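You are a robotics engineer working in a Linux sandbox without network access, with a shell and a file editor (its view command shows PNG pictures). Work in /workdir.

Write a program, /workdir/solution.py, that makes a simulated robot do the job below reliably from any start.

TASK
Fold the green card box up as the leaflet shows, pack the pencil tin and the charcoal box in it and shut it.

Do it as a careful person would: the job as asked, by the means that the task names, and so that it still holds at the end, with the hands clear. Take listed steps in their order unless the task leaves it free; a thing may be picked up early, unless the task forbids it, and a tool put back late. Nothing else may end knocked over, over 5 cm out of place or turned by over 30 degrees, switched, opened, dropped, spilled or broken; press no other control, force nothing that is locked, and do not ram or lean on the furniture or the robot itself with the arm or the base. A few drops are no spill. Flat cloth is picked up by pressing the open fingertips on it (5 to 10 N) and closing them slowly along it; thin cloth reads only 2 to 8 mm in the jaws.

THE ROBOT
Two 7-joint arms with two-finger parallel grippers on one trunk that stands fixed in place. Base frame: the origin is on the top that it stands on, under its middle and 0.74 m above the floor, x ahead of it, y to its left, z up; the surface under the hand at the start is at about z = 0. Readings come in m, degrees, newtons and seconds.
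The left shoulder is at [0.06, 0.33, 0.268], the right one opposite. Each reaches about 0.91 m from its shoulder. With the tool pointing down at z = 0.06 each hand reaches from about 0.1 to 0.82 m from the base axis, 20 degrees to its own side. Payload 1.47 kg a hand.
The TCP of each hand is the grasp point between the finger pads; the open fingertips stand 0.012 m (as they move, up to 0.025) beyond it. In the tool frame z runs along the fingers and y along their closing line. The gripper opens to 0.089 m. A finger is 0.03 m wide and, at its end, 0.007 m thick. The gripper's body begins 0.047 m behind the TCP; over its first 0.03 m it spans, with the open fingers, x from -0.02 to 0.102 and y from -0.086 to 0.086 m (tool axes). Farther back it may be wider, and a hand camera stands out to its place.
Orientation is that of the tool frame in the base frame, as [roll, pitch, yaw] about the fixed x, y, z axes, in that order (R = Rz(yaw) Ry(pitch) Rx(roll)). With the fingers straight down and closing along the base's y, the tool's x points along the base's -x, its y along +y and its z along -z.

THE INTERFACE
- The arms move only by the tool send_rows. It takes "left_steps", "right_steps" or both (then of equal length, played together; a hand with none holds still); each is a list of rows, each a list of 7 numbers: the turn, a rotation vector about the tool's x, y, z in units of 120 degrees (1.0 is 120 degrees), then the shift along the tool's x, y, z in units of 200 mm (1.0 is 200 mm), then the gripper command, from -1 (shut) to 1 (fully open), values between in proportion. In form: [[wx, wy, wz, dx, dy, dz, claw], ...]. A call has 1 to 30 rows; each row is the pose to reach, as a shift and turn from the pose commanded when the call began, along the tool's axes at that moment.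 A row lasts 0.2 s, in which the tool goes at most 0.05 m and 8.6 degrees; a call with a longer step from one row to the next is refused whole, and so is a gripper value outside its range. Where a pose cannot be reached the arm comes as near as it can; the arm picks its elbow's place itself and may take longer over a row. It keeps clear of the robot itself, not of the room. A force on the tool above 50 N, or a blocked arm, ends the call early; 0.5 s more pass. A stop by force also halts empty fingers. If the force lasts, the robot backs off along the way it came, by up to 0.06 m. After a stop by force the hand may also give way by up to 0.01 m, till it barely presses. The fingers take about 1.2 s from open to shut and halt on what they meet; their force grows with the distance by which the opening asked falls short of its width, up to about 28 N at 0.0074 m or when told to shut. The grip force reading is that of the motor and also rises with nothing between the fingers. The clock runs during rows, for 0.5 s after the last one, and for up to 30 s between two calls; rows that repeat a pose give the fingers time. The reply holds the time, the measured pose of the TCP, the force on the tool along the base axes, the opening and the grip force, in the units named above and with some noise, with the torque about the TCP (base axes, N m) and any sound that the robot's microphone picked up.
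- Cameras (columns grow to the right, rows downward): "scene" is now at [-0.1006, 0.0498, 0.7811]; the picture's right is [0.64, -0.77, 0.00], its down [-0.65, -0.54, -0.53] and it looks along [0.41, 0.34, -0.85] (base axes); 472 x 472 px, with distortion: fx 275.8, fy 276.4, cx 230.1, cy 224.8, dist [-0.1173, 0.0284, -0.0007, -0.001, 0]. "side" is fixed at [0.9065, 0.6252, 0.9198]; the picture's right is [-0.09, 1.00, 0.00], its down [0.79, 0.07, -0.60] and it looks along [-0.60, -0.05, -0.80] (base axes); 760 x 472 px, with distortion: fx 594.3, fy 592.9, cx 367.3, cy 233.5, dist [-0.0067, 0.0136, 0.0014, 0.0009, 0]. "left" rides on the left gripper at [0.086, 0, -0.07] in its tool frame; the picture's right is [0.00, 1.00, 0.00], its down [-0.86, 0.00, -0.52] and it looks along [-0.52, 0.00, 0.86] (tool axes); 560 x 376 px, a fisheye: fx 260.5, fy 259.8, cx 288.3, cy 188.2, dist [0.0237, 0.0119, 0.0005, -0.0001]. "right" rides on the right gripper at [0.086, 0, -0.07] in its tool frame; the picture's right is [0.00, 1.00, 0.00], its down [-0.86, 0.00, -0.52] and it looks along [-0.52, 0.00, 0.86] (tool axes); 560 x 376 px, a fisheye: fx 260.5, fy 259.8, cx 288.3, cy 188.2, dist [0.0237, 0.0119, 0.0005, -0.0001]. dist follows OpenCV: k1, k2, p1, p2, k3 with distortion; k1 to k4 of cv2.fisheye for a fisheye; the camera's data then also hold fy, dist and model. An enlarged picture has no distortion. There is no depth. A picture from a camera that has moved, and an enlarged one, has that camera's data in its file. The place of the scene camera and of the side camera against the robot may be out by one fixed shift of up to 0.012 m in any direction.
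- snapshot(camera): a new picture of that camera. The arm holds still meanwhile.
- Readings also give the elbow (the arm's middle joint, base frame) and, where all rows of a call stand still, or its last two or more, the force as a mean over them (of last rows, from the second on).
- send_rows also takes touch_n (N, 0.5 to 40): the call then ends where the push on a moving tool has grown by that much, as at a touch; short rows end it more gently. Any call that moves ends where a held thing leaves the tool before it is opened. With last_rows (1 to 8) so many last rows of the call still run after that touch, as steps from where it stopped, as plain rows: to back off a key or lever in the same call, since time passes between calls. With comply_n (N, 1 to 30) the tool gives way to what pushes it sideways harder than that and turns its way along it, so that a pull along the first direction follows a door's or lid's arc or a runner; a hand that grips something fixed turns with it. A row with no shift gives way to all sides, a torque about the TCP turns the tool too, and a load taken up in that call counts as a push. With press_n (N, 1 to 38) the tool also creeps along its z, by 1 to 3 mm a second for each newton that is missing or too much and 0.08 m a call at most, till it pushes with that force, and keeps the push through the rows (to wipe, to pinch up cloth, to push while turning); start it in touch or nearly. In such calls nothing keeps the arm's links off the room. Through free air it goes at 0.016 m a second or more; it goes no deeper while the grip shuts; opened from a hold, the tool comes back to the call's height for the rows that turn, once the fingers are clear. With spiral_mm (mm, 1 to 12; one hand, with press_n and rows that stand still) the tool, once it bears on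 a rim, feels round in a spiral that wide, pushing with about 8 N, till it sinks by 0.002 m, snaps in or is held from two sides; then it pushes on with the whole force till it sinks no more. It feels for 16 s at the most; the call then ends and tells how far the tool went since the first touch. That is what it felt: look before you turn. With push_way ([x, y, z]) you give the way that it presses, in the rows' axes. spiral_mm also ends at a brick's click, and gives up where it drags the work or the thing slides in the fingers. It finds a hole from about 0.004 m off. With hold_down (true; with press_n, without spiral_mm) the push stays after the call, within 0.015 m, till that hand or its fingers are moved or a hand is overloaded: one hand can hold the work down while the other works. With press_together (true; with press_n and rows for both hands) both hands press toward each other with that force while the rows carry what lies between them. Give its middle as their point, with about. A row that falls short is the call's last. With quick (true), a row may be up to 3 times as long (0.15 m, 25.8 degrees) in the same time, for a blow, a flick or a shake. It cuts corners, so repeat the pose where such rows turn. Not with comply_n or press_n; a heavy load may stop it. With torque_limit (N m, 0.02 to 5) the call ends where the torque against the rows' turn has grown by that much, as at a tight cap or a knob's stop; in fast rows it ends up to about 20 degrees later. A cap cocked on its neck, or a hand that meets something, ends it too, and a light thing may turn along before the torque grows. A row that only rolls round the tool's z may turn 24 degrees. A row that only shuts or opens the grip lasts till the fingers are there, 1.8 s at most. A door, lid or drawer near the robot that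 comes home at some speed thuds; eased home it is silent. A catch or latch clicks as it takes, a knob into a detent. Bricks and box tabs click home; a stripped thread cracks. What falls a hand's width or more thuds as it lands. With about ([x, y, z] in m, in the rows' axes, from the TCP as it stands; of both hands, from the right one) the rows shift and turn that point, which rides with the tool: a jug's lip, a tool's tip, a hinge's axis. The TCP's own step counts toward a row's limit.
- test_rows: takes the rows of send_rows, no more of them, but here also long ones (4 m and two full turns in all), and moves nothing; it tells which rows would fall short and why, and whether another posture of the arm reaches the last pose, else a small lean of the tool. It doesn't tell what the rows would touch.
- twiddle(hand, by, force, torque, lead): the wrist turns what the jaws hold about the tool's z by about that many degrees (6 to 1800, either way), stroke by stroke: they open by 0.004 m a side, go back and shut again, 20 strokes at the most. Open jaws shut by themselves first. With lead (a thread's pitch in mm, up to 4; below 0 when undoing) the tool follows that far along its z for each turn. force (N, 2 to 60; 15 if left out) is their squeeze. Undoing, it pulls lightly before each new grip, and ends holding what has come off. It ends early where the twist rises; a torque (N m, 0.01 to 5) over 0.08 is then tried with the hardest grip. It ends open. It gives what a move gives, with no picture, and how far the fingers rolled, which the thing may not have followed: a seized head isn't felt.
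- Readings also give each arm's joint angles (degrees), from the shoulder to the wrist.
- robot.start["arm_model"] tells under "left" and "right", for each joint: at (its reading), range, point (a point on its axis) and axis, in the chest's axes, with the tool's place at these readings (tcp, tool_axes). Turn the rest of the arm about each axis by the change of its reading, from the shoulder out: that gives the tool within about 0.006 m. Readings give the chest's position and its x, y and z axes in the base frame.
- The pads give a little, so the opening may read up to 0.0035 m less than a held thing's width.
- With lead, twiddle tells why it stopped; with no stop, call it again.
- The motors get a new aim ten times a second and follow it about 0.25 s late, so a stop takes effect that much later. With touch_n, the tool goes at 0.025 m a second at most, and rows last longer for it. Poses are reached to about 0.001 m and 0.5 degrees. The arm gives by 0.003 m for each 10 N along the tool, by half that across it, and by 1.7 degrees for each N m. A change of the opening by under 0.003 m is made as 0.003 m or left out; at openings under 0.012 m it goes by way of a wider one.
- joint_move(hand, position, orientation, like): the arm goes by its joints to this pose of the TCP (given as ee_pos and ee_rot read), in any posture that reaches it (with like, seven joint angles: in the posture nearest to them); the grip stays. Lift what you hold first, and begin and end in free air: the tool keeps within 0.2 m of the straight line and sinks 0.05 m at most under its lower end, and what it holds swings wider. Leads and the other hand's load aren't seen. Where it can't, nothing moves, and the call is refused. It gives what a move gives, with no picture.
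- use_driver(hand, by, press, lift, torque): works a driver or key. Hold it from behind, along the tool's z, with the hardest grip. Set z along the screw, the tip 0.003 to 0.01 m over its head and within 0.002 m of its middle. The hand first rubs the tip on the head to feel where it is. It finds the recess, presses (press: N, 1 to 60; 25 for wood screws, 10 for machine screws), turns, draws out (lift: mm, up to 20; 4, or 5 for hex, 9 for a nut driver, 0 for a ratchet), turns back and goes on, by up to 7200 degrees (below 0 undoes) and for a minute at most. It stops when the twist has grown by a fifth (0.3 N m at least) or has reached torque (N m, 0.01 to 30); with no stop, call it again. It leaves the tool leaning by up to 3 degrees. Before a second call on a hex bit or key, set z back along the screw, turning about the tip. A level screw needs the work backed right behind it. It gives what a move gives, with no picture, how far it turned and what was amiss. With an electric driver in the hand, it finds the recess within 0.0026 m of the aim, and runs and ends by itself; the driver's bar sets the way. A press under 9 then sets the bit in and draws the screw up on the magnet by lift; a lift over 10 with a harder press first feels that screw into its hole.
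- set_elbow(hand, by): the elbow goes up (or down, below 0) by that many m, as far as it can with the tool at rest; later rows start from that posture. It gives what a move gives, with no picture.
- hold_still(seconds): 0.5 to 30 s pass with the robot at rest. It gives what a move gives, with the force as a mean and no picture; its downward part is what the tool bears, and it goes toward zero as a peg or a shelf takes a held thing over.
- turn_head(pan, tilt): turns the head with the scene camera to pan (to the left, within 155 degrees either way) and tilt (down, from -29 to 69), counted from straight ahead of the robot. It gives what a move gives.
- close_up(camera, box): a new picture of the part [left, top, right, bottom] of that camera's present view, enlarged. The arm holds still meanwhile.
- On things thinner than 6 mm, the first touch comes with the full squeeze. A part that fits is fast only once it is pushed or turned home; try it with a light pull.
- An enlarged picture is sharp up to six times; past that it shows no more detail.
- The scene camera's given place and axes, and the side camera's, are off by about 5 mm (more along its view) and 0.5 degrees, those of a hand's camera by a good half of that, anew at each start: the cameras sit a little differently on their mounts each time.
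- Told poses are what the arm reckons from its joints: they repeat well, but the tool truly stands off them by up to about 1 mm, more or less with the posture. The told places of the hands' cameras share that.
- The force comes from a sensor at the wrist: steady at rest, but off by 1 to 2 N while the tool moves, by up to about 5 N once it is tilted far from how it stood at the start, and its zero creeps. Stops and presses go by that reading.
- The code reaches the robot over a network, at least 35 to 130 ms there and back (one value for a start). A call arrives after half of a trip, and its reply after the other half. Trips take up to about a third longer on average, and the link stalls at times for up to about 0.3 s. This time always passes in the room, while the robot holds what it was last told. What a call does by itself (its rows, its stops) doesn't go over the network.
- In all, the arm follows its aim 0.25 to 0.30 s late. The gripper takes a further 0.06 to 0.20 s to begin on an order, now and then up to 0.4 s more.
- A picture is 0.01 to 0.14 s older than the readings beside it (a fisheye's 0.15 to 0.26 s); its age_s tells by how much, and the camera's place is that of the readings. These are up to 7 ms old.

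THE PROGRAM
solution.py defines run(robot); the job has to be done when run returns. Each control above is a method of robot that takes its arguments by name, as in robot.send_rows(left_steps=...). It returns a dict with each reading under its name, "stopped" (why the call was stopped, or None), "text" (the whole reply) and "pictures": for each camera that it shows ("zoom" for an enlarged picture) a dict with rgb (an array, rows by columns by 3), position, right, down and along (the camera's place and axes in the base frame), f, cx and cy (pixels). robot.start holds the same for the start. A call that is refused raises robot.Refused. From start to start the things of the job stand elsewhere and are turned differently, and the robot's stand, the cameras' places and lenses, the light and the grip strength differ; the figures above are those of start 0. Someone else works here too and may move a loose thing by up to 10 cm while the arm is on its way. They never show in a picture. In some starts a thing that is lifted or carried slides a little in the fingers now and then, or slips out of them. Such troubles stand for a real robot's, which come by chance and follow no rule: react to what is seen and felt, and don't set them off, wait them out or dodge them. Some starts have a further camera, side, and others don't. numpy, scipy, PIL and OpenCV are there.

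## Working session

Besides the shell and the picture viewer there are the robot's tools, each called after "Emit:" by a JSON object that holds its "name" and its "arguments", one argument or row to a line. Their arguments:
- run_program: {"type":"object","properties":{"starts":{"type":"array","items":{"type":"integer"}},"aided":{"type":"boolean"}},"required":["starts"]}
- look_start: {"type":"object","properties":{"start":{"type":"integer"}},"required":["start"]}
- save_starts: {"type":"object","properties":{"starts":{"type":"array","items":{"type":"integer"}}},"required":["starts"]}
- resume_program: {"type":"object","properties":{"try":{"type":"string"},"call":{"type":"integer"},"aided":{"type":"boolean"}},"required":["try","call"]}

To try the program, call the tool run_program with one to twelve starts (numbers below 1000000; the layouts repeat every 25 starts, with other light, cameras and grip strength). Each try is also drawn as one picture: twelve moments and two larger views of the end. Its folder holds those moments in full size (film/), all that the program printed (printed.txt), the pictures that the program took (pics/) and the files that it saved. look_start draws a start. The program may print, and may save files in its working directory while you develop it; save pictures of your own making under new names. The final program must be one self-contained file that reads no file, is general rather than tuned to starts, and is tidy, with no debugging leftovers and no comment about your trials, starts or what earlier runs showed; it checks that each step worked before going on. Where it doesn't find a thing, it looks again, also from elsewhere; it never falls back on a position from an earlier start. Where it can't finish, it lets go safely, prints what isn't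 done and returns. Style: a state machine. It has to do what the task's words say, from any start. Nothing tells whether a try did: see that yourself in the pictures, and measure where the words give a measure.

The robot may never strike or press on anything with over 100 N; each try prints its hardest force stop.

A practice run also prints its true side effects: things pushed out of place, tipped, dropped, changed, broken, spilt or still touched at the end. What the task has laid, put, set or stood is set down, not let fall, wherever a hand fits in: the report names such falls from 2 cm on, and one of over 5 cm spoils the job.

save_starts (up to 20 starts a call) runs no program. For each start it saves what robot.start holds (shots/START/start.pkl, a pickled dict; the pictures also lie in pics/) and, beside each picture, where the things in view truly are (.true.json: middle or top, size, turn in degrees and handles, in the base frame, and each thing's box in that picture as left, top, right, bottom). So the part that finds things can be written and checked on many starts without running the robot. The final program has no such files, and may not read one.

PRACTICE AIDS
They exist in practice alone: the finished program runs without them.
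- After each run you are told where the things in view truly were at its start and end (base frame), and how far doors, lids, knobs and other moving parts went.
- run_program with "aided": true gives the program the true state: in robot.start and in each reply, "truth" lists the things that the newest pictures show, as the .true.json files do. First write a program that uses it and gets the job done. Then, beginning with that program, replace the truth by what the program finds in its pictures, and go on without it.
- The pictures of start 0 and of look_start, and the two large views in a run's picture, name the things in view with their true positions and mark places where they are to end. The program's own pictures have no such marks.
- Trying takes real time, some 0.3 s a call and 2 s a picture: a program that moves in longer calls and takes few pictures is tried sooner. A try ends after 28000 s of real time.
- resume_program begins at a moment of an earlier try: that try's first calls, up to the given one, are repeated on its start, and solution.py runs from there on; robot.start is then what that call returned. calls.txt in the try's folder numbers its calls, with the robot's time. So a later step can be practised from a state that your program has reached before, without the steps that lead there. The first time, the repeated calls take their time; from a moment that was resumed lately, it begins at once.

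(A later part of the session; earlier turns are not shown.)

```bash
cd /workdir && cat src/10_geometry.py src/20_room.py
```

```text
"""Folds the green card box, packs the pencil tin and the charcoal box in it and shuts it.

One hand (FRONT) looks, folds and packs; the other (BACK) holds the card down and works the lid.
The box's frame has its origin under the middle of the box's floor, y toward the lid, z up.
Lengths are in metres, angles in degrees, forces in newtons. Poses are 4 x 4 matrices.
"""
import itertools
import re

import cv2
import numpy as np
from scipy.sparse import coo_matrix
from scipy.sparse.csgraph import dijkstra
from scipy.spatial import cKDTree
from scipy.spatial.transform import Rotation


class Failed(Exception):
    """A step did not work."""


# ---------------------------------------------------------------------------------- geometry

def sin(angle):
    return np.sin(np.radians(angle))


def cos(angle):
    return np.cos(np.radians(angle))


def wrap(angle):
    return (angle + 180) % 360 - 180


def heading(v):
    return np.degrees(np.arctan2(v[..., 1], v[..., 0]))


def norm(v):
    return np.sqrt(dot(v, v))


def unit(v):
    return v / (norm(v)[..., None] + 1e-12)


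def dot(a, b):
    return np.einsum("...i,...i->...", a, b)


def spin(vector):
    """The rotation (or rotations) by a rotation vector."""
    return Rotation.from_rotvec(vector, degrees=True).as_matrix()


def rx(angle):
    return spin([angle, 0, 0])


def ry(angle):
    return spin([0, angle, 0])


def rz(angle):
    return spin(np.multiply.outer(angle, [0, 0, 1.0]))


def pose(R=np.eye(3), p=(0, 0, 0)):
    M = np.zeros(np.broadcast_shapes(np.shape(R)[:-2], np.shape(p)[:-1]) + (4, 4))
    M[..., :3, :3], M[..., :3, 3], M[..., 3, 3] = R, p, 1
    return M


def shift(x=0.0, y=0.0, z=0.0):
    return pose(p=(x, y, z))


def flat(place):
    """The pose of a place (x, y, yaw) on the table."""
    place = np.asarray(place, float)
    return pose(rz(place[..., 2]), place * [1, 1, 0])


def place_of(M):
    return np.array([M[0, 3], M[1, 3], heading(M[:3, 0])])


def about(R, point):
    return pose(R, point - R @ np.asarray(point, float))


def apply(M, points):
    """Points (n x 3) carried by a pose, or by each of a stack of poses."""
    return np.asarray(points, float) @ np.swapaxes(M[..., :3, :3], -1, -2) + M[..., None, :3, 3]


def coordinates(M, points):
    """The x, y and z of points (in any shape) carried by a pose."""
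    return np.tensordot(M[:3, :3], points, (1, -1)) + M[:3, 3].reshape([3] + [1] * (np.ndim(points) - 1))


def turn_between(A, B):
    return Rotation.from_matrix(A[:3, :3].T @ B[:3, :3]).as_rotvec(degrees=True)


def gap(A, B):
    return norm(A[:3, 3] - B[:3, 3]), norm(turn_between(A, B))


def between(A, B, s):
    return pose(A[:3, :3] @ spin(turn_between(A, B) * s), A[:3, 3] + (B[:3, 3] - A[:3, 3]) * s)


def rim(corners, spacing):
    """Points along a closed polygon, and the direction of its edge at each."""
    points, ways = [], []
    for a, b in zip(corners, np.roll(corners, -1, 0)):
        n = max(1, round(norm(b - a) / spacing))
        points += [a + (b - a) * (i + 0.5) / n for i in range(n)]
        ways += [unit(b - a)] * n
    return np.array(points), np.array(ways)


def rectangle(length, width, z=0.0):
    return np.array([[sx * length / 2, sy * width / 2, z] for sx, sy in ((1, 1), (-1, 1), (-1, -1), (1, -1))])


# ---------------------------------------------------------------------------------- the things

CARD = 0.003
WALL_TOP = 0.0527
FRONT_WALL_Y = -0.0782
ITEMS = {"pencil tin": (0.128, 0.044, 0.017), "charcoal box": (0.115, 0.038, 0.018)}
PACKED_Y = {"pencil tin": -0.023, "charcoal box": 0.04}
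LEAFLET = np.array([[0.21, -0.0965, 0], [0.21, 0.038, 0.265], [-0.21, 0.038, 0.265], [-0.21, -0.0965, 0]])


def card_panels():
    """name: (parent, frame of its crease with x toward the free edge, outline), all as the blank lies flat."""
    def mirrored(half):
        return half + [(-x, y) for x, y in reversed(half)]

    table = {
        "floor": (None, (0, 0, 0), mirrored([(86.5, -81.5), (86.5, 81.5)])),
        "front wall": ("floor", (0, -81.5, -90), mirrored([(88, -130.7), (88, -81.5)])),
        "wall top": ("front wall", (0, -130.7, -90), mirrored([(83, -137.3), (83, -130.7)])),
        "inner wall": ("wall top", (0, -137.3, -90),
                       mirrored([(31, -184), (31, -187), (64, -187), (64, -184), (80.5, -184), (83, -137.3)])),
        "back wall": ("floor", (0, 81.5, 90), mirrored([(86.5, 81.5), (86.5, 130.9)])),
        "lid": ("back wall", (0, 130.9, 90), mirrored([(82, 130.9), (82, 283.7)])),
        "flap": ("lid", (0, 283.7, 90), mirrored([(77, 283.7), (65, 324)])),
    }
    for side, s in (("right", 1), ("left", -1)):
        for name, parent, (x, y, way), outline in (
                ("side", "floor", (86.5, 20, 0), [(86.5, -78.5), (136, -78.5), (136, 78.5), (86.5, 78.5)]),
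                ("front ear", f"{side} side", (112, -78.2, -90),
                 [(90.5, -78.2), (90.5, -137), (123.5, -137), (134, -118), (134, -78.2)]),
                ("back ear", f"{side} side", (112, 78.2, 90),
                 [(134, 78.2), (134, 117.5), (123.5, 135), (90.5, 135), (90.5, 78.2)]),
                ("wing", "lid", (82, 235, 0),
                 [(82, 136), (105, 146), (118, 162), (123.5, 180), (123.5, 260), (110, 275), (82, 277)])):
            table[f"{side} {name}"] = (parent, (s * x, y, 90 + s * (way - 90)), [(s * u, v) for u, v in outline[::s]])
    return {name: (parent, flat((x / 1000, y / 1000, way)), np.array([(u, v, 0) for u, v in outline]) / 1000)
            for name, (parent, (x, y, way), outline) in table.items()}


PANELS = card_panels()


def panel_poses(angles):
    """Where each panel is in the box's frame when the creases stand at these angles."""
    poses = {None: np.eye(4)}
    for name, (parent, crease, _) in PANELS.items():
        hinge = crease @ shift(z=CARD / 2)
        poses[name] = poses[parent] @ hinge @ pose(ry(-angles.get(name, 0))) @ np.linalg.inv(hinge)
    return poses


def card_points(angles, spacing=0.02):
    """Points on the edges of all panels and across them."""
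    poses, out = panel_poses(angles), []
    for name, (_, _, outline) in PANELS.items():
        edge = np.vstack([outline, rim(outline, spacing)[0]])
        out.append(apply(poses[name], np.vstack([edge, (edge + outline.mean(0)) / 2, outline.mean(0)])))
    return np.vstack(out)


# ---------------------------------------------------------------------------------- the hand

def down(camera):
    """Fingers straight down, the hand's camera toward this heading."""
    return rz(camera) @ rx(180)


def leaning(way, tilt, camera=0):
    """Fingers tilted to point toward the heading way; camera 0 is on top, 180 underneath."""
    return rz(way) @ ry(-tilt) @ down(camera)


def tip(R, point, width=0.0, finger=0, x=0.0):
    """The hand's pose with its fingertips' middle (or the pad's end of finger +1 or -1) at the point."""
    return pose(R, np.asarray(point, float) - R @ tip_offset(width, finger, x))


def tip_offset(width, finger=0, x=0.0):
    return np.array([x, finger * width / 2, np.sqrt(0.055 ** 2 - (width / 2 - 0.0089) ** 2) - 0.0297])


# ---------------------------------------------------------------------------------- arms and room

SHOULDER = {"left": np.array([0.06, 0.33, 0.268]), "right": np.array([0.06, -0.33, 0.268])}
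HANDS = ("left", "right")
OTHER = {"left": "right", "right": "left"}
UPPER_ARM, FOREARM, WRIST_OFFSET, WRIST_BACK = 0.2977, 0.3511, 0.076, 0.2467
UP = np.array([0.0, 0.0, 1.0])
MAST = [((0, 0, 0.1), (-0.13, 0, 0.75), 0.03), ((-0.06, 0, 0.09), (0.05, 0, 0.11), 0.04), ((0, 0, 0), (0, 0, 0.05), 0.055)]
TRAVEL_Z = 0.33
ARM_BALLS = 8


def hand_balls(width):
    """Balls (x, y, z, radius) in the tool's frame that cover the hand."""
    balls = [(0, 0, -0.255, 0.05), (0, 0, -0.195, 0.045), (0.086, 0, -0.08, 0.021), (0.055, 0, -0.11, 0.014),
             (-0.04, 0, -0.1, 0.026)]
    for s in (1, -1):
        balls += [(0, s * 0.015, -0.135, 0.04), (0, s * 0.022, -0.08, 0.034), (0, s * (0.035 + 0.4 * width), -0.052, 0.018),
                  (0, s * (width / 2 + 0.002), -0.02, 0.015), (0, s * width / 2, 0.008, 0.015)]
    return np.array(balls)


def arm_balls(hand, elbow, wrist, poses, width):
    """Centres and radii of balls that cover the arm (the first ARM_BALLS) and its hand."""
    shoulder, tool = SHOULDER[hand], hand_balls(width)
    links = [shoulder + (elbow - shoulder) * s for s in (0.33, 0.66, 1)]
    links += [elbow + (wrist - elbow) * s for s in (0.2, 0.4, 0.6, 0.8, 1)]
    radii = np.r_[0.07, 0.07, 0.075, 0.07, 0.07, 0.065, 0.06, 0.055, tool[:, 3]]
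    return np.concatenate([np.stack(links, -2), apply(poses, tool[:, :3])], -2), radii


def posture(hand, poses, width):
    """The arm's balls at these poses, elbow up, and the room left to its limits (below 0: out of reach)."""
    shoulder, x, z = SHOULDER[hand], poses[..., :3, 0], poses[..., :3, 2]
    root = poses[..., :3, 3] - WRIST_BACK * z
    outward = unit((root - shoulder) * [1, 1, 0])
    offset = unit(outward - z * dot(outward, z)[..., None])
    wrist = root - WRIST_OFFSET * offset
    span, way = norm(wrist - shoulder), unit(wrist - shoulder)
    along = np.clip((span ** 2 + UPPER_ARM ** 2 - FOREARM ** 2) / (2 * span), -UPPER_ARM, UPPER_ARM)
    across = unit(np.cross(way, np.cross(UP, outward)))
    elbow = shoulder + way * along[..., None] + across * np.sqrt(UPPER_ARM ** 2 - along ** 2)[..., None]
    roll = np.degrees(np.arccos(np.clip(dot(offset, x), -1, 1)))
    slack = np.minimum.reduce([UPPER_ARM + FOREARM - 0.008 - span, span - 0.135, dot(wrist - shoulder, outward) - 0.09,
                               (160 - roll) * 0.002, (160 - abs(heading(outward))) * 0.002,
                               (0.62 - abs(dot(z, np.cross(UP, outward)))) * 0.1])
    return *arm_balls(hand, elbow, wrist, poses, width), slack


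def to_capsule(points, a, b, radius):
    a, way = np.array(a, float), np.subtract(b, a)
    s = np.clip((points - a) @ way / (way @ way), 0, 1)
    return norm(points - a - s[..., None] * way) - radius


def apart(balls, others):
    """The least distance between two sets of balls."""
    (a, ra), (b, rb) = balls[:2], others[:2]
    squares = dot(a, a)[..., :, None] + dot(b, b)[..., None, :] - 2 * a @ np.swapaxes(b, -1, -2)
    return (np.sqrt(abs(squares)) - ra[:, None] - rb).min((-1, -2))


class Room:
    """What is known to be table (a pose on its near edge with y across it, its extent and depth), and the leaflet."""

    def __init__(self, table, ends, depth, leaflet):
        self.table, self.ends, self.depth, self.leaflet = np.linalg.inv(table), ends, depth, leaflet

    def on_table(self, points):
        """How far inside the table's edges the points lie."""
        x, y, _ = coordinates(self.table, points)
        return np.minimum(np.minimum(x - self.ends[0], self.ends[1] - x), np.minimum(y, self.depth - y))

    def to_leaflet(self, points):
        x, y, z = coordinates(np.linalg.inv(self.leaflet), points)
        profile = np.maximum(np.maximum(-0.892 * (y + 0.0965) + 0.452 * z, 0.977 * (y - 0.0965) + 0.215 * z), z - 0.265)
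        beside = abs(x) - 0.21
        return np.where((profile > 0) & (beside > 0), np.hypot(profile, beside), np.maximum(profile, beside))

    def to_furniture(self, points):
        """The distance to the leaflet, or to where a wall may stand behind or beside the table."""
        x, y, _ = coordinates(self.table, points)
        walls = np.minimum(np.minimum(x - self.ends[0], self.ends[1] - x) + 0.2, self.depth - y)
        return np.minimum(walls, self.to_leaflet(points))

    @staticmethod
    def to_robot(points, hands=HANDS):
        """The distance to the mast and to these arms' columns."""
        columns = [(SHOULDER[h] * [1, 1, 0], SHOULDER[h], 0.064) for h in hands]
        return np.minimum.reduce([to_capsule(points, *part) for part in MAST + columns])

    def fit(self, hand, poses, width):
        """The arm's balls at these poses, and the least room left to its limits and to the fixed things."""
        centres, radii, slack = posture(hand, poses, width)
        clear = np.minimum(self.to_furniture(centres), self.to_robot(centres, [OTHER[hand]])) - radii
        own = self.to_robot(centres[..., ARM_BALLS:, :], [hand]) - radii[ARM_BALLS:]
        return centres, radii, np.minimum.reduce([slack, clear.min(-1), own.min(-1)])
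```

```bash
cd /workdir && cat src/30_plan.py src/40_arms.py
```

```text
# ---------------------------------------------------------------------------------- where to work

STEADY, WORKING = 0, 1
HOLD_TILT = 47
ENOUGH, AMPLE = 0.012, 0.024
MOVE_COST = 0.15
SIGN = {"right": 1, "left": -1}
TRAY = {"front wall": 89.5, "wall top": 86.5, "inner wall": 93,
        **{f"{side} {part}": 89 for side in SIGN for part in ("side", "front ear")}}
OPEN = {"back wall": 45, "lid": 17}
SHUT = {"back wall": 89, "lid": 93, "flap": 87}


class Need:
    """Fingertip points (x, y, z and maybe a tilt about x, in the box's frame) that a hand must reach,
    turned in one of these ways."""

    def __init__(self, role, width, turns, *points):
        self.role, self.width, self.turns, self.points = role, width, turns, np.array([p[:3] for p in points])
        self.poses = np.array([[tip(rx(sum(p[3:])) @ R, p[:3], width) for p in points] for R in turns])


class Stage:
    """The room that a piece of work takes: the creases that it sets, points that must lie on the table,
    and the hands' needs, that of a steady hand first."""

    def __init__(self, result, firm, *needs):
        self.result, self.needs = result, needs
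        self.firm = np.vstack([rectangle(0.16, 0.16), np.reshape(firm, (-1, 3))])


def upright(*cameras):
    return [down(camera) for camera in cameras]


def holding(y, way, leans):
    return Need(STEADY, 0, [leaning(way + lean, HOLD_TILT) for lean in leans], (0, y, 0.012), (0, y, 0.09))


def lid_finger(tilt):
    return [leaning(way, tilt, camera) for way in (-90, -100, -80, -110, -70) for camera in (90, -90)]


def work_stages():
    """name: the ways in which that step can be done."""
    straight, wide = (0, 8, -8, 16, -16), (0, 15, -15, 30, -30, 45, -45)
    stages = {
        "front wall": [Stage(TRAY, [(0, -0.205, 0)], holding(0.058, -90, straight),
                             Need(WORKING, 0.045, upright(0, 180), (0, -0.176, 0), (0, -0.07, 0.005),
                                  (0, -0.158, 0.068, 38), (0, -0.06, 0.043, 38)))],
        "flap": [Stage({"flap": 58}, [(0, 0.34, 0)], holding(0.18, 90, straight),
                       Need(WORKING, 0.03, upright(0, 180), (0, 0.321, 0, -5), (0, 0.25, 0.03, -16), (0, 0.28, 0.09, -16)))],
        "back wall": [Stage(OPEN, [],
                            Need(STEADY, 0.035, upright(0, 180), (0, FRONT_WALL_Y, 0.03), (0, FRONT_WALL_Y, 0.03, 12)),
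                            Need(WORKING, 0, lid_finger(50), (0, 0.35, 0.015), (0, 0.165, 0.135), (0, 0.085, 0.04)))],
        "lid": [Stage(SHUT, [], Need(STEADY, 0, [leaning(90, 25, 180)], (0, -0.13, 0.04), (0, -0.08, 0.055, -15)),
                      Need(WORKING, 0, lid_finger(45), (0, 0.22, 0.08), (0, 0.08, 0.125), (0, 0.015, 0.06)))],
    }
    for name, y in PACKED_Y.items():
        stages[name] = [Stage({}, [], Need(WORKING, 0.06, upright(0, 180), (0, y, 0.008), (0, y, 0.09)))]
    for side, s in SIGN.items():
        leans = np.array([0, 10, -10, 20, 30, 40, 50, 60]) * s
        stages[f"{side} side"] = [
            Stage({f"{side} side": 87}, [(s * 0.155, end * 0.02, 0)], holding(end * 0.058, end * -90, end * leans),
                  Need(WORKING, 0.06, upright(end * -90), (s * 0.118, end * 0.02, 0), (s * 0.02, end * -0.035, 0.02)))
            for end in (1, -1)]
        stages[f"{side} wing"] = [
            Stage({f"{side} wing": 92}, [(s * 0.14, y, 0), (0, 0.28, 0)], holding(y + end * 0.027, end * -90, end * leans[:n]),
                  Need(WORKING, 0.04, upright(end * -90), (s * 0.116, y, 0), (s * 0.03, y - end * 0.05, 0.015)))
            for end, y, n in ((1, 0.235, 8), (-1, 0.205, 4))]
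        for ear, end, holds in (("back", 1, [holding(0.262, -90, wide), holding(-0.058, 90, straight)]),
                                ("front", -1, [holding(0.058, -90, straight)])):
            sweep = Need(WORKING, 0, upright(0, 180, -90),
                         (s * 0.115, end * 0.12, 0.01), (s * 0.05, end * 0.055, 0.01), (s * 0.125, end * 0.05, 0.035))
            stages[f"{side} {ear} ear"] = [Stage({f"{side} {ear} ear": 86}, hold.points[0] * [1, 1.1, 0], hold, sweep) for hold in holds]
    return stages


STAGES = work_stages()


def wall_grips(angles):
    """The poses (in the box's frame) at which a hand can take the box by a wall that stands."""
    grips = []
    if angles["inner wall"] > 80:
        grips += [tip(R, (x, FRONT_WALL_Y, 0.03)) for x in (0, 0.03, -0.03) for R in upright(0, 180)]
    for side, s in SIGN.items():
        if angles[f"{side} side"] > 75 and angles["back wall"] < 20:
            grips += [tip(R, (s * 0.0865, y, 0.03)) for y in (0, 0.04, -0.04) for R in upright(-90, 90)]
    return np.array(grips)


def in_parts(function, places, size=2000):
    return np.concatenate([function(places[i:i + size]) for i in range(0, max(len(places), 1), size)])


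def card_room(room, card, firm, places):
    """The room that the card has toward the furniture and the table's edge, and what stands up toward the robot."""
    B = flat(places)
    return np.minimum.reduce([room.to_furniture(apply(B, card)).min(-1) - 0.003, room.on_table(apply(B, firm)).min(-1) + 0.005,
                              room.to_robot(apply(B, card[card[:, 2] > 0.015])).min(-1, initial=1) + 0.005])


def rate(room, stage, card, hands, places):
    """For each place, the room (up to AMPLE) that a stage has there, then the best turn for each of its needs."""
    B, rating = flat(places), np.zeros((len(places), 1 + len(stage.needs)))
    score = rating[:, 0]
    score[:] = np.minimum(card_room(room, card, stage.firm, places), AMPLE)
    steady, links = np.zeros((len(places), len(hand_balls(0)) + ARM_BALLS, 3)), ARM_BALLS + 2
    for k, need in enumerate(stage.needs):
        best = np.full(len(places), -1.0)
        for j, poses in enumerate(need.poses):
            rows = np.nonzero((score > 0) & (best < score))[0]
            centres, radii, free = room.fit(hands[need.role], B[rows, None] @ poses, need.width)
            free = np.minimum(free.min(-1), score[rows])
            if k:
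                mine, other = centres[free > 0], steady[rows[free > 0], None]
                free[free > 0] = np.minimum.reduce([
                    free[free > 0], apart((mine[:, :, :links], radii[:links]), (other, radii)).min(-1),
                    apart((mine, radii), (other[:, :, :links], radii[:links])).min(-1)])
            better = free > best[rows]
            best[rows[better]], rating[rows[better], 1 + k] = free[better], j
            if need.role == STEADY:
                steady[rows[better]] = centres[better, 0]
        score[:] = best
    return rating


def grip_room(room, grips, places):
    """The room that the best grip of either hand has at each place."""
    B, best = flat(places), np.full(len(places), -1.0)
    for hand, grip in itertools.product(HANDS, grips):
        rows = np.nonzero((best < AMPLE) & (norm(places[:, :2] - SHOULDER[hand][:2]) < 0.82))[0]
        best[rows] = np.maximum(best[rows], room.fit(hand, B[rows] @ grip, 0.035)[2])
    return best


def near_item(name, places, points, radii=0.0):
    """How near these points or balls come to a loose thing at each of its places."""
    def nearest(part):
        outside = abs(apply(np.linalg.inv(flat(part)), points)) - np.array(ITEMS[name]) * [0.5, 0.5, 1]
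        return (norm(np.maximum(outside, 0)) - radii).min(-1)

    return in_parts(nearest, places, 200)


def near_items(card, items, places):
    """How near the card, at each of its places, comes to the loose things (name: place)."""
    nearest = np.ones(len(places))
    for name, place in items.items():
        x, y, _ = coordinates(np.linalg.inv(flat(place)), apply(flat(places), card))
        nearest = np.minimum(nearest, np.maximum(abs(x) - ITEMS[name][0] / 2, abs(y) - ITEMS[name][1] / 2).min(-1))
    return nearest


class Map:
    """The places that the box can be slid to from where it is, each with the cost of the way there."""

    def __init__(self, room, angles, items, start, reach, turn):
        grips, card = wall_grips(angles), card_points(angles, 0.05)
        step = np.array([0.02, 0.02, 7.5]) if len(grips) else np.array([0.01, 0.01, 7.5])
        half = np.round([reach, reach, turn if len(grips) else 0] / step).astype(int)
        cells = np.argwhere(np.ones(2 * half + 1))
        places = start + (cells - half) * step
        inside = (room.on_table(places * [1, 1, 0]) > 0.03) & (room.to_leaflet(places * [1, 1, 0]) > 0.07)
        cells, places = cells[inside], places[inside]
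        free = in_parts(lambda part: card_room(room, card, rectangle(0.15, 0.15), part), places)
        origin = np.argmin(norm((places - start) / step))
        least = min(0, free[origin] - 0.002)
        if len(grips):
            free[free > least] = np.minimum(free[free > least], in_parts(lambda part: grip_room(room, grips, part), places[free > least]))
        keep = (free > least) | (np.arange(len(free)) == origin)
        cells, self.places, free, origin = cells[keep], places[keep], free[keep], keep[:origin].sum()
        blocked = in_parts(lambda part: near_items(card, items, part), self.places) < 0.02
        toll = 1 + 3 * np.clip(1 - free / AMPLE, 0, 3) + 2 * blocked
        a, b = cKDTree(cells).query_pairs(1.8, output_type="ndarray").T
        lengths = norm((self.places[a] - self.places[b]) * [1, 1, 0.002]) * (toll[a] + toll[b]) / 2
        graph = coo_matrix((lengths, (a, b)), (len(cells), len(cells)))
        self.cost, self.previous = dijkstra(graph, directed=False, indices=origin, return_predecessors=True)
        self.cost += MOVE_COST * blocked
        self.step = step * (half > 0)

    def route(self, node):
        nodes = [node]
        while self.previous[nodes[-1]] >= 0:
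            nodes.append(self.previous[nodes[-1]])
        return self.places[nodes[::-1]]


class Station:
    """A step's stage at the best of some places, with its hands (steady, working) and how each is turned."""

    def __init__(self, room, angles, name, stage, hands, places):
        self.name, self.stage, self.hands = name, stage, hands
        self.card = np.vstack([card_points(angles, 0.05), card_points({**angles, **stage.result}, 0.05)])
        rating = in_parts(lambda part: rate(room, stage, self.card, hands, part), places)
        self.rooms, best = rating[:, 0], np.argmax(rating[:, 0])
        self.place, self.room, self.route = places[best], rating[best, 0], places[best, None]
        self.turns = [need.turns[int(j)] for need, j in zip(stage.needs, rating[best, 1:])]
        self.poses = [need.poses[int(j)] for need, j in zip(stage.needs, rating[best, 1:])]

    def room_for(self, name, places):
        """How far a loose thing at these places is from the box on its route, and from the hands at their work."""
        card = apply(flat(np.vstack([self.route[:-1:3], self.place])), self.card).reshape(-1, 3)
        nearest = near_item(name, places, card)
        for need, poses in zip(self.stage.needs, self.poses):
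            balls = hand_balls(need.width)
            centres = apply(flat(self.place) @ poses, balls[:, :3]).reshape(-1, 3)
            nearest = np.minimum(nearest, near_item(name, places, centres, np.tile(balls[:, 3], len(poses))))
        return nearest


def stations(room, angles, names, places):
    return [Station(room, angles, name, stage, (OTHER[hand], hand), places)
            for name in names for stage in STAGES[name] for hand in HANDS]


def cramped(room):
    """What too little room is worth, as a way to slide the box."""
    return np.where(room > 0, 10 * (AMPLE - room) + 80 * np.maximum(ENOUGH - room, 0), np.inf)


def find_station(room, angles, items, place, names, later):
    """A station for one of these steps that has room, takes little moving of the box and suits the later steps too."""
    here = stations(room, angles, names, place[None])
    best = max(here, key=lambda station: station.room)
    if best.room >= ENOUGH:
        return best
    for reach, turn in ((0.16, 45), (0.3, 75), (1.1, 195)):
        area = Map(room, angles, items, place, reach, turn)
        found = stations(room, angles, names, area.places)
        costs = np.array([area.cost + cramped(station.rooms) for station in found])
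        if costs.min() < 2 * reach + 0.1:
            break
    if MOVE_COST + costs.min() >= cramped(best.room):
        if best.room <= 0:
            raise Failed(f"found no place with room for the {names[0]}")
        return best
    cost = costs.min(0)
    nodes = np.nonzero(cost < cost.min() + 3 * MOVE_COST)[0]
    for name in (names[1:] and names) + later[:3]:
        if len(nodes):
            nodes = nodes[np.max([other.rooms for other in stations(room, angles, [name], area.places[nodes])], 0) > ENOUGH + 0.004]
            cost[nodes] -= MOVE_COST
    node = np.argmin(cost)
    best, route = found[np.argmin(costs[:, node])], area.route(node)
    around = np.array(list(itertools.product((0, -0.3, 0.3), repeat=3))) * area.step
    best = Station(room, angles, best.name, best.stage, best.hands, route[-1] + around)
    best.route = np.vstack([route, best.place])
    return best


# ---------------------------------------------------------------------------------- moving the arms

def polar(hand, M):
    """A pose as azimuth, radius and height about the shoulder, the fingers' lean (two numbers) and their roll."""
    offset = M[:3, 3] - SHOULDER[hand]
    R = rz(-heading(offset)) @ M[:3, :3]
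    lean = unit(np.cross(-UP, R[:, 2])) * np.degrees(np.arccos(np.clip(-R[2, 2], -1, 1)))
    return np.array([heading(offset), norm(offset[:2]), M[2, 3], lean[0], lean[1], heading(spin(lean).T @ R[:, 0])])


def from_polar(hand, q):
    azimuth, radius, height, _, _, roll = q.T
    position = np.stack([radius * cos(azimuth), radius * sin(azimuth), height], -1) + SHOULDER[hand] * [1, 1, 0]
    return pose(rz(azimuth) @ spin(q[:, 3:] * [1, 1, 0]) @ down(roll), position)


def rows_between(a, b):
    """About how many rows it takes from one polar pose to another."""
    azimuth, radius, height, lean_x, lean_y, roll = (b - a).T
    length = np.sqrt((np.radians(azimuth) * (a + b).T[1] / 2) ** 2 + radius ** 2 + height ** 2)
    return np.maximum(length / 0.038, np.sqrt(lean_x ** 2 + lean_y ** 2 + (azimuth + roll) ** 2) / 7.6) + 0.1 * length / 0.038


class Arms:
    """Both arms: their last readings and orders, straight moves, and ways round what stands in the room."""

    def __init__(self, robot):
        self.robot, self.reading, self.heard = robot, robot.start, ""
        self.aim = {hand: self.pose(hand) for hand in HANDS}
        self.opening = {hand: self.width(hand) for hand in HANDS}
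        self.room, self.clutter = None, None
        self.busy, self.loaded = None, None

    def call(self, control, **arguments):
        try:
            reply = getattr(self.robot, control)(**arguments)
        except self.robot.Refused as refusal:
            raise Failed(f"{control} was refused: {refusal}") from refusal
        self.reading = {**self.reading, **reply}
        self.heard += str(reply.get("heard", ""))
        return reply

    def pose(self, hand):
        turn = Rotation.from_euler("xyz", self.reading[f"{hand}_ee_rot"], degrees=True)
        return pose(turn.as_matrix(), self.reading[f"{hand}_ee_pos"])

    def width(self, hand):
        return self.reading[f"{hand}_gripper_width"]

    def force(self, hand):
        return np.array(self.reading[f"{hand}_ft_force"])

    def balls(self, hand):
        M, width = self.pose(hand), self.width(hand)
        return arm_balls(hand, np.array(self.reading[f"{hand}_elbow"]), posture(hand, M, width)[0][ARM_BALLS - 1], M, width)

    def wait(self, seconds):
        self.call("hold_still", seconds=float(seconds))

    def row(self, hand, goal, width):
        aim = self.aim[hand]
        step = aim[:3, :3].T @ (goal[:3, 3] - aim[:3, 3])
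        return np.r_[turn_between(aim, goal) / 120, step / 0.2, np.clip(width / 0.0445 - 1, -1, 1)]

    def move(self, hand, *waypoints, step=0.04, turn=8.0, pause=0, **options):
        """Goes straight through poses or (pose, opening) pairs. Tells whether touch_n ended the move."""
        track, start, opening = [], self.aim[hand], self.opening[hand]
        for waypoint in waypoints:
            goal, width = waypoint if isinstance(waypoint, tuple) else (waypoint, opening)
            distance, angle = gap(start, goal)
            n = int(np.ceil(max(distance / step, angle / turn, abs(width - opening) / 0.015, 1) - 1e-6))
            track += [(between(start, goal, i / n), opening + (width - opening) * i / n) for i in range(1, n + 1)]
            start, opening = goal, width
        track += [(start, opening)] * pause
        for _ in range(len(track) + 5):
            rows = list(itertools.takewhile(lambda r: abs(r).max() <= 1, (self.row(hand, *entry) for entry in track[:30])))
            stopped = self.call("send_rows", **{f"{hand}_steps": np.array(rows).tolist()}, **options)["stopped"]
            done = len(rows)
            if stopped and (number := re.search(r"row (\d+)", stopped)):
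                done = min(int(number.group(1)), done)
            self.aim[hand], self.opening[hand] = track[done - 1]
            if stopped or "press_n" in options:
                self.aim[hand] = self.pose(hand)
            if stopped and "touch_n" in options and "as much as" in stopped:
                return True
            if stopped and ("left the tool" not in stopped or hand == self.loaded):
                raise Failed(f"the {hand} arm was stopped: {stopped}")
            track = track[done - 1 if stopped else done:]
            if not track:
                return False
        raise Failed(f"the {hand} arm keeps being stopped")

    def arrive(self, hand, tolerance=0.0012):
        """Makes sure, in free air, that the hand is where it was sent."""
        goal = self.aim[hand]
        for attempt in range(3):
            distance, angle = gap(self.pose(hand), goal)
            if distance < tolerance * (1 + attempt) and angle < 0.7 * (1 + attempt):
                return
            self.aim[hand] = self.pose(hand)
            if attempt == 2 or distance > 0.05:
                raise Failed(f"the {hand} hand doesn't get to where it was sent")
            self.move(hand, goal, step=0.01, pause=1)

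    def grip(self, hand, width):
        self.move(hand, (self.aim[hand], width), pause=2)
        return self.width(hand)

    def lift(self, hand, height, step=0.02):
        """Straight up, to a TCP at least that high."""
        self.move(hand, shift(z=max(0, height - self.aim[hand][2, 3])) @ self.aim[hand], step=step)
        self.aim[hand] = self.pose(hand)

    def clearance(self, hand, poses, width, clutter, others):
        """The room left at each pose, also toward the things on the table and a set of balls."""
        centres, radii, free = self.room.fit(hand, poses, width)
        tool = centres[:, ARM_BALLS:], radii[ARM_BALLS:]
        if hand == self.loaded:
            load = apply(poses, [(0.045, 0, 0.005), (-0.045, 0, 0.005)])
            tool = np.hstack([tool[0], load]), np.r_[tool[1], 0.028, 0.028]
            free = np.minimum(free, np.minimum(self.room.to_furniture(load), self.room.to_robot(load)).min(-1) - 0.028)
        free = np.minimum.reduce([free, (tool[0][..., 2] - tool[1]).min(-1), apart(tool, (clutter, 0.005))])
        return free if others is None else np.minimum(free, apart((centres, radii), others))

    def way(self, hand, goal, width, others):
        """The quickest of many ways to the goal that keeps clear, as a list of poses, or None."""
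        ends, random = np.array([polar(hand, self.aim[hand]), polar(hand, goal)]), np.random.default_rng(0)
        vias = ends + random.random((700, 2, 1)) ** 3 * (ends[::-1] - ends) * 0.6
        scale = np.linspace(0, 1, len(vias))[:, None] ** 0.7
        vias += random.normal(size=vias.shape) * scale[..., None] * [10, 0, 0, 5, 5, 15]
        vias[..., 1] += scale * (random.uniform(0.22, 0.5, vias.shape[:2]) - vias[..., 1]) * (random.random(vias.shape[:2]) < 0.6)
        vias[..., 2] = np.minimum(vias[..., 2] + scale * random.uniform(0, 0.4, vias.shape[:2]), max(TRAVEL_Z, ends[:, 2].max()))
        effort = rows_between(ends[0], vias[:, 0]) + rows_between(vias[:, 0], vias[:, 1]) + rows_between(vias[:, 1], ends[1])
        clutter = self.clutter()
        at_ends = self.clearance(hand, np.array([self.aim[hand], goal]), width, clutter, others)
        for i in np.argsort(effort + (10 * vias[..., 2].sum(1) if hand == self.loaded else 0)):
            corners = [ends[0], *vias[i], ends[1]]
            steps = [np.linspace(a, b, int(rows_between(a, b) + 1.5) + 1)[1:] for a, b in zip(corners, corners[1:])]
            poses = from_polar(hand, np.vstack(steps))
            away = norm(poses[:, None, :3, 3] - [self.aim[hand][:3, 3], goal[:3, 3]])
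            if (self.clearance(hand, poses, width, clutter, others) >= np.minimum(0.012, (at_ends - 0.003 + 0.1 * away).min(1))).all():
                return list(poses)
        return None

    def follow(self, hand, path, width):
        self.move(hand, *[(M, width) for M in path[:1]], *path[1:], step=0.025 if hand == self.loaded else 0.045, turn=8.4)
        self.arrive(hand)

    def give_way(self, hand, balls):
        """Takes the arm to the nearest resting pose that is clear of these balls."""
        now, width = polar(hand, self.aim[hand]), self.opening[hand]
        rests = np.array(list(itertools.product(range(-135, 136, 15), (0.27, 0.34, 0.42, 0.5, 0.6), (0.2, TRAVEL_Z), [0], [0],
                                                {np.clip(now[5], -140, 140), now[5] / 2})))
        poses = from_polar(hand, rests)
        good = np.nonzero(self.clearance(hand, poses, width, self.clutter(), None) > 0.015)[0]
        good = good[in_parts(lambda part: apart(posture(hand, part, width), balls), poses[good], 50) > 0.03]
        for i in good[np.argsort(rows_between(now, rests[good]))][:6]:
            if path := self.way(hand, poses[i], width, self.balls(OTHER[hand])):
                return self.follow(hand, path, width)
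        raise Failed(f"the {hand} arm finds nowhere to rest")

    def travel(self, hand, goal, width, then=()):
        """Takes the hand to the goal. An idle other arm gives way, also to the poses that then follow."""
        other, wide = OTHER[hand], max(width, self.width(hand))
        self.aim[hand] = self.pose(hand)
        path = self.way(hand, goal, wide, self.balls(other))
        needed = posture(hand, np.array([goal, *then]), wide)
        if other != self.busy and (not path or apart(needed, self.balls(other)).min() < 0.015):
            centres, radii, _ = posture(hand, np.array([*(self.way(hand, goal, wide, None) or [goal]), *then]), wide)
            self.give_way(other, (centres.reshape(-1, 3), np.tile(radii, len(centres))))
            path = self.way(hand, goal, wide, self.balls(other))
        if not path:
            raise Failed(f"the {hand} arm finds no clear way")
        self.follow(hand, path, width)
```

```bash
cd /workdir && cat src/50_shot.py src/55_eyes.py src/70_job.py
```

```text
# ---------------------------------------------------------------------------------- pictures

HAND_CAMERA = pose(np.array([[0, 1, 0], [-0.856, 0, -0.517], [-0.517, 0, 0.856]]).T, (0.086, 0, -0.07))


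def fixed_balls():
    """Balls that cover the mast, the arms' columns and their base plates."""
    parts = MAST + [(SHOULDER[hand] * [1, 1, 0], SHOULDER[hand], 0.066) for hand in HANDS]
    balls = np.array([(*centre, radius) for a, b, radius in parts for centre in np.linspace(a, b, int(norm(np.subtract(b, a)) / radius) + 2)])
    return balls[:, :3], balls[:, 3]


def joined(*sets):
    return np.vstack([balls[0] for balls in sets]), np.concatenate([balls[1] for balls in sets])


def hidden(eye, points, balls):
    """Whether a ball stands between the eye and each point. Balls at the eye itself don't count."""
    centres, radii = balls[0] - eye, balls[1]
    far = norm(centres) > np.maximum(radii + 0.005, 0.055)
    rays = points - eye
    along = np.clip(unit(rays) @ centres[far].T, 0, norm(rays)[..., None])
    return (dot(centres, centres)[far] - 2 * along * (unit(rays) @ centres[far].T) + along ** 2 < radii[far] ** 2).any(-1)


class Shot:
    """A picture, its camera's pose, and the balls of the robot that may hide things in it."""

    def __init__(self, picture, balls, hand=None):
        self.picture, self.balls, self.hand = picture, balls, hand
        axes = Rotation.from_matrix(np.array([picture["right"], picture["down"], picture["along"]]).T).as_matrix()
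        self.told = self.camera = pose(axes, picture["position"])

    def project(self, points):
        """Columns and rows of the points, and whether they are in the picture."""
        picture, k = self.picture, self.picture.get("dist")
        x, y, z = coordinates(np.linalg.inv(self.camera), points)
        off_axis = np.arctan2(np.hypot(x, y), z)
        if picture.get("model") == "fisheye":
            scale = off_axis * np.polyval([*k[::-1], 1], off_axis ** 2) / (np.hypot(x, y) + 1e-12)
            u, v, inside = x * scale, y * scale, off_axis < 1.1
        else:
            u, v, inside = x / np.maximum(z, 0.01), y / np.maximum(z, 0.01), off_axis < 0.93
            if k is not None:
                r2 = np.minimum(u * u + v * v, 2)
                scale = np.polyval([k[4], k[1], k[0], 1], r2)
                u, v = (u * scale + 2 * k[2] * u * v + k[3] * (r2 + 2 * u * u), v * scale + k[2] * (r2 + 2 * v * v) + 2 * k[3] * u * v)
        pixels = np.stack([picture["f"] * u + picture["cx"], picture.get("fy", picture["f"]) * v + picture["cy"]], -1)
        return pixels, inside & ((pixels > 2) & (pixels < np.array(picture["rgb"].shape[1::-1]) - 3)).all(-1)


class Eyes:
    """What is known of the box and the loose things, and the looks that keep it up to date."""

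    def __init__(self, arms):
        self.arms, arms.clutter = arms, self.solid_points
        self.place, self.angles, self.items = None, dict.fromkeys(PANELS, 0.0), {}
        self.packed, self.mounts, self.tied = set(), {}, None
        self.random = np.random.default_rng(0)

    def box(self):
        """The box's pose; while a hand holds it, it goes where that hand goes."""
        if not self.tied:
            return flat(self.place)
        hand, position = self.tied
        return flat(self.place + (self.arms.pose(hand)[:3, 3] - position) * [1, 1, 0])

    def tie(self, hand):
        if self.place is not None:
            self.place = place_of(self.box())
        self.tied = (hand, self.arms.pose(hand)[:3, 3]) if hand else None

    def loose(self):
        return {name: place for name, place in self.items.items() if name not in self.packed}

    def forget(self, name):
        self.packed.add(name)

    def remember(self, name, place):
        self.packed.discard(name)
        self.items[name] = place

    def solid_points(self, without=None):
        points = [np.array([[0, 0, -1.0]])]
        if self.place is not None:
            points.append(apply(self.box(), card_points(self.angles, 0.03)))
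        points += [apply(flat(place), rim(rectangle(*ITEMS[name]), 0.02)[0]) for name, place in self.loose().items() if name != without]
        return np.vstack(points)

    def shot(self, camera):
        picture = self.arms.call("snapshot", camera=camera)["pictures"][camera]
        return Shot(picture, joined(fixed_balls(), *map(self.arms.balls, HANDS)), camera if camera in HANDS else None)

    def view(self, points, hands=HANDS, rolls=(-150, 150)):
        """Takes a free hand to where its camera sees the points well, and takes a picture."""
        arms, options, count = self.arms, [], 250
        middle, size = points.mean(0), norm(points - points.mean(0)).max()
        for hand in (hand for hand in hands if hand != arms.busy):
            width, other = arms.opening[hand], arms.balls(OTHER[hand])
            R = down(heading(middle - SHOULDER[hand]) + self.random.uniform(*rolls, count))
            height = self.random.uniform(0.1, 0.14 + min(size, 0.18), count)
            position = middle * [1, 1, 0] + R[:, :, 0] * (0.4 * height[:, None] - 0.06) + self.random.normal(0, 0.06, (count, 3)) * [1, 1, 0]
            poses = pose(R, position + height[:, None] * UP)
            free = arms.clearance(hand, poses, width, self.solid_points(), other if arms.busy else None)
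            for M in poses[free > 0.015]:
                camera, (centres, radii, _) = M @ HAND_CAMERA, posture(hand, M, width)
                x, y, z = coordinates(np.linalg.inv(camera), points)
                seen = (abs(np.arctan2(x, z)) < 0.9) & (abs(np.arctan2(y, z)) < 0.62)
                seen &= ~hidden(camera[:3, 3], points, joined(fixed_balls(), other, (centres, radii)))
                worth = (seen * np.minimum(1, 0.2 / norm(points - camera[:3, 3])) ** 0.4).mean()
                worth += 0.15 * (hand in self.mounts) - 0.3 * (apart((centres, radii), other) < 0.015)
                options.append((worth - 0.004 * rows_between(polar(hand, arms.aim[hand]), polar(hand, M)), hand, M))
        if not options:
            raise Failed("no hand finds a place to look from")
        _, hand, M = max(options, key=lambda option: option[0])
        arms.travel(hand, M, arms.opening[hand])
        return self.shot(hand)


# ---------------------------------------------------------------------------------- the state machine

STEPS = (("right side", "left side"), ("right back ear", "left back ear"), ("right front ear", "left front ear"),
         ("front wall",), ("right wing", "left wing"), ("flap",), ("back wall",), ("pencil tin",), ("charcoal box",), ("lid",))
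GOOD_ANGLES = {"side": (85, 95), "ear": (78, 100), "wing": (88, 104), "flap": (45, 80), "back wall": (32, 75),
               "front wall": (84, 95), "wall top": (78, 98), "inner wall": (84, 102), "lid": (87, 100)}
TRIES = 6


class Job:
    """Each state is a method that does its part and returns the next state."""

    def __init__(self, robot):
        self.arms = Arms(robot)
        self.eyes = Eyes(self.arms)
        self.hands = Hands(self.arms, self.eyes)
        self.done, self.station, self.obstacle = set(), None, None
        self.failures, self.moves = 0, 0

    def remaining(self):
        return [names for group in STEPS if (names := [name for name in group if name not in self.done])]

    def survey(self):
        self.eyes.survey()
        return self.choose

    def choose(self):
        """Picks the next step and where to do it."""
        if not self.remaining():
            return self.finish
        now, *later = self.remaining()
        eyes = self.eyes
        self.station = find_station(self.arms.room, eyes.angles, eyes.loose(), place_of(eyes.box()), now, sum(later, []))
        self.obstacle = next((name for name, place in eyes.loose().items() if self.station.room_for(name, place[None])[0] < 0.01), None)
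        if (self.obstacle or len(self.station.route) > 1) and self.hands.release():
            eyes.look_at_box()
            return self.choose
        if self.obstacle:
            return self.clear
        if len(self.station.route) > 1:
            return self.shift_box
        return self.pack if self.station.name in ITEMS else self.crease

    def clear(self):
        """Puts a loose thing out of the way."""
        self.count_move()
        self.park(self.obstacle, HANDS)
        return self.choose

    def shift_box(self):
        self.count_move()
        if len(wall_grips(self.eyes.angles)):
            self.hands.slide(self.station.route)
            self.eyes.look_at_box()
        else:
            self.hands.drag(self.station.route)
        return self.choose

    def crease(self):
        hands, station = self.hands, self.station
        kind = station.name.split()[-1]
        if station.name in ("back wall", "lid"):
            if hands.release():
                self.eyes.look_at_box()
                return self.choose
            (hands.lid if kind == "lid" else hands.back_wall)(station)
            return self.check
        if hands.hold(station):
            self.eyes.look_at_box()
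        if norm(self.eyes.box()[:2, 3] - station.place[:2]) > 0.012:
            raise Failed("the box is not where it was")
        {"ear": hands.ear, "wall": hands.front_wall}.get(kind, hands.fold)(station)
        return self.check

    def check(self):
        """Looks whether the creases of the last step stand as they should."""
        name, result = self.station.name, self.station.stage.result
        self.eyes.look_at_box(result)
        for panel in (panel for panel in result if panel == name or name == "front wall" and "wall" in panel):
            low, high = GOOD_ANGLES.get(panel) or GOOD_ANGLES[panel.split()[-1]]
            if not low <= self.eyes.angles[panel] <= high:
                raise Failed(f"the {panel} stands at {self.eyes.angles[panel]:.0f} degrees")
        return self.step_done(name)

    def pack(self):
        hands, name, hand = self.hands, self.station.name, self.station.hands[WORKING]
        if hands.release():
            self.eyes.look_at_box()
            return self.choose
        grasps = item_grasps(name, [0])[:2]
        if hands.grasp_room(name, hand, grasps, self.eyes.items[name][None]).max() < 0.004:
            self.count_move()
            self.park(name, [hand])
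            return self.choose
        hands.pick(name, hand, grasps)
        target = self.eyes.box() @ shift(y=PACKED_Y[name], z=CARD)
        hands.put(name, hand, target @ tip(self.station.turns[0], (0, 0, 0.003), ITEMS[name][1]), 0.075)
        self.eyes.check_packed(name, place_of(target))
        return self.step_done(name)

    def park(self, name, takers):
        """Moves a loose thing to where it is in nobody's way and one of these hands can take it up."""
        hands, room, eyes = self.hands, self.arms.room, self.eyes
        start, grasps = eyes.items[name], item_grasps(name, (0, 15, -15, 30, -30))
        free = np.array([hands.grasp_room(name, hand, grasps, start[None])[0] for hand in HANDS])
        if free.max() <= 0:
            raise Failed(f"no hand can get at the {name}")
        hand = HANDS[np.argmax(np.minimum(free, ENOUGH).max(1) + 0.001 * free[:, :6].max(1))]
        grasp = hands.pick(name, hand, grasps)
        places = np.array([(x, y, start[2] + turn) for x in np.arange(-0.2, 0.8, 0.03) for y in np.arange(-0.9, 0.9, 0.03)
                           for turn in range(0, 360, 30)])
        corners = apply(flat(places), rectangle(*ITEMS[name][:2]))
        places = places[np.minimum(room.on_table(corners), room.to_furniture(corners)).min(-1) > 0.03]
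        places = places[in_parts(lambda part: hands.grasp_room(name, hand, grasp[None], part)[:, 0], places) > ENOUGH]
        takeable = [in_parts(lambda part: hands.grasp_room(name, taker, grasps[:2], part).max(1), places) for taker in takers]
        places = places[np.max(takeable, 0) > AMPLE]
        away = np.minimum(self.station.room_for(name, places), near_item(name, places, eyes.solid_points(without=name)))
        cost = norm((places - start) * [1, 1, 0]) + 0.0005 * abs(wrap(places[:, 2] - start[2])) + 3 * np.maximum(0.16 - away, 0)
        if not len(places) or away[np.argmin(cost)] < 0.025:
            raise Failed(f"found no place for the {name}")
        hands.put(name, hand, flat(places[np.argmin(cost)]) @ grasp, 0.04)
        eyes.remember(name, places[np.argmin(cost)])

    def count_move(self):
        self.moves += 1
        if self.moves > 25:
            raise Failed("things don't come to lie where they should")

    def step_done(self, name):
        self.done.add(name)
        self.failures = self.moves = 0
        return self.choose

    def recover(self):
        """After a failure: hands off, then a fresh look at everything."""
        self.let_go()
        if self.arms.room is None:
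            return self.survey
        self.eyes.look_at_box(self.station.stage.result if self.station else {})
        return self.choose

    def let_go(self):
        arms = self.arms
        if hand := arms.loaded:
            arms.loaded = None
            if arms.width(hand) > 0.02:
                arms.move(hand, shift(z=0.02 - arms.pose(hand)[2, 3]) @ arms.pose(hand), step=0.005, touch_n=3)
        for hand in HANDS:
            if not self.hands.holding or hand != self.hands.holding[0]:
                arms.aim[hand] = arms.pose(hand)
                if arms.reading[f"{hand}_grip_force"] > 10 and arms.width(hand) > 0.0005:
                    arms.grip(hand, arms.width(hand) + 0.015)
                arms.lift(hand, 0.12)
        self.hands.release()
        self.eyes.tie(None)
        arms.busy = None

    def finish(self):
        self.let_go()


def run(robot):
    job = Job(robot)
    state = job.survey
    while state:
        try:
            state = state()
        except Failed as failure:
            print(f"Trouble: {failure}.")
            job.failures += 1
            state = job.recover if job.failures < TRIES else job.finish if job.failures == TRIES else None
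    missing = sum(job.remaining(), [])
    print(f"Not done: {', '.join(missing)}." if missing else "The box is folded, packed and shut.")
```

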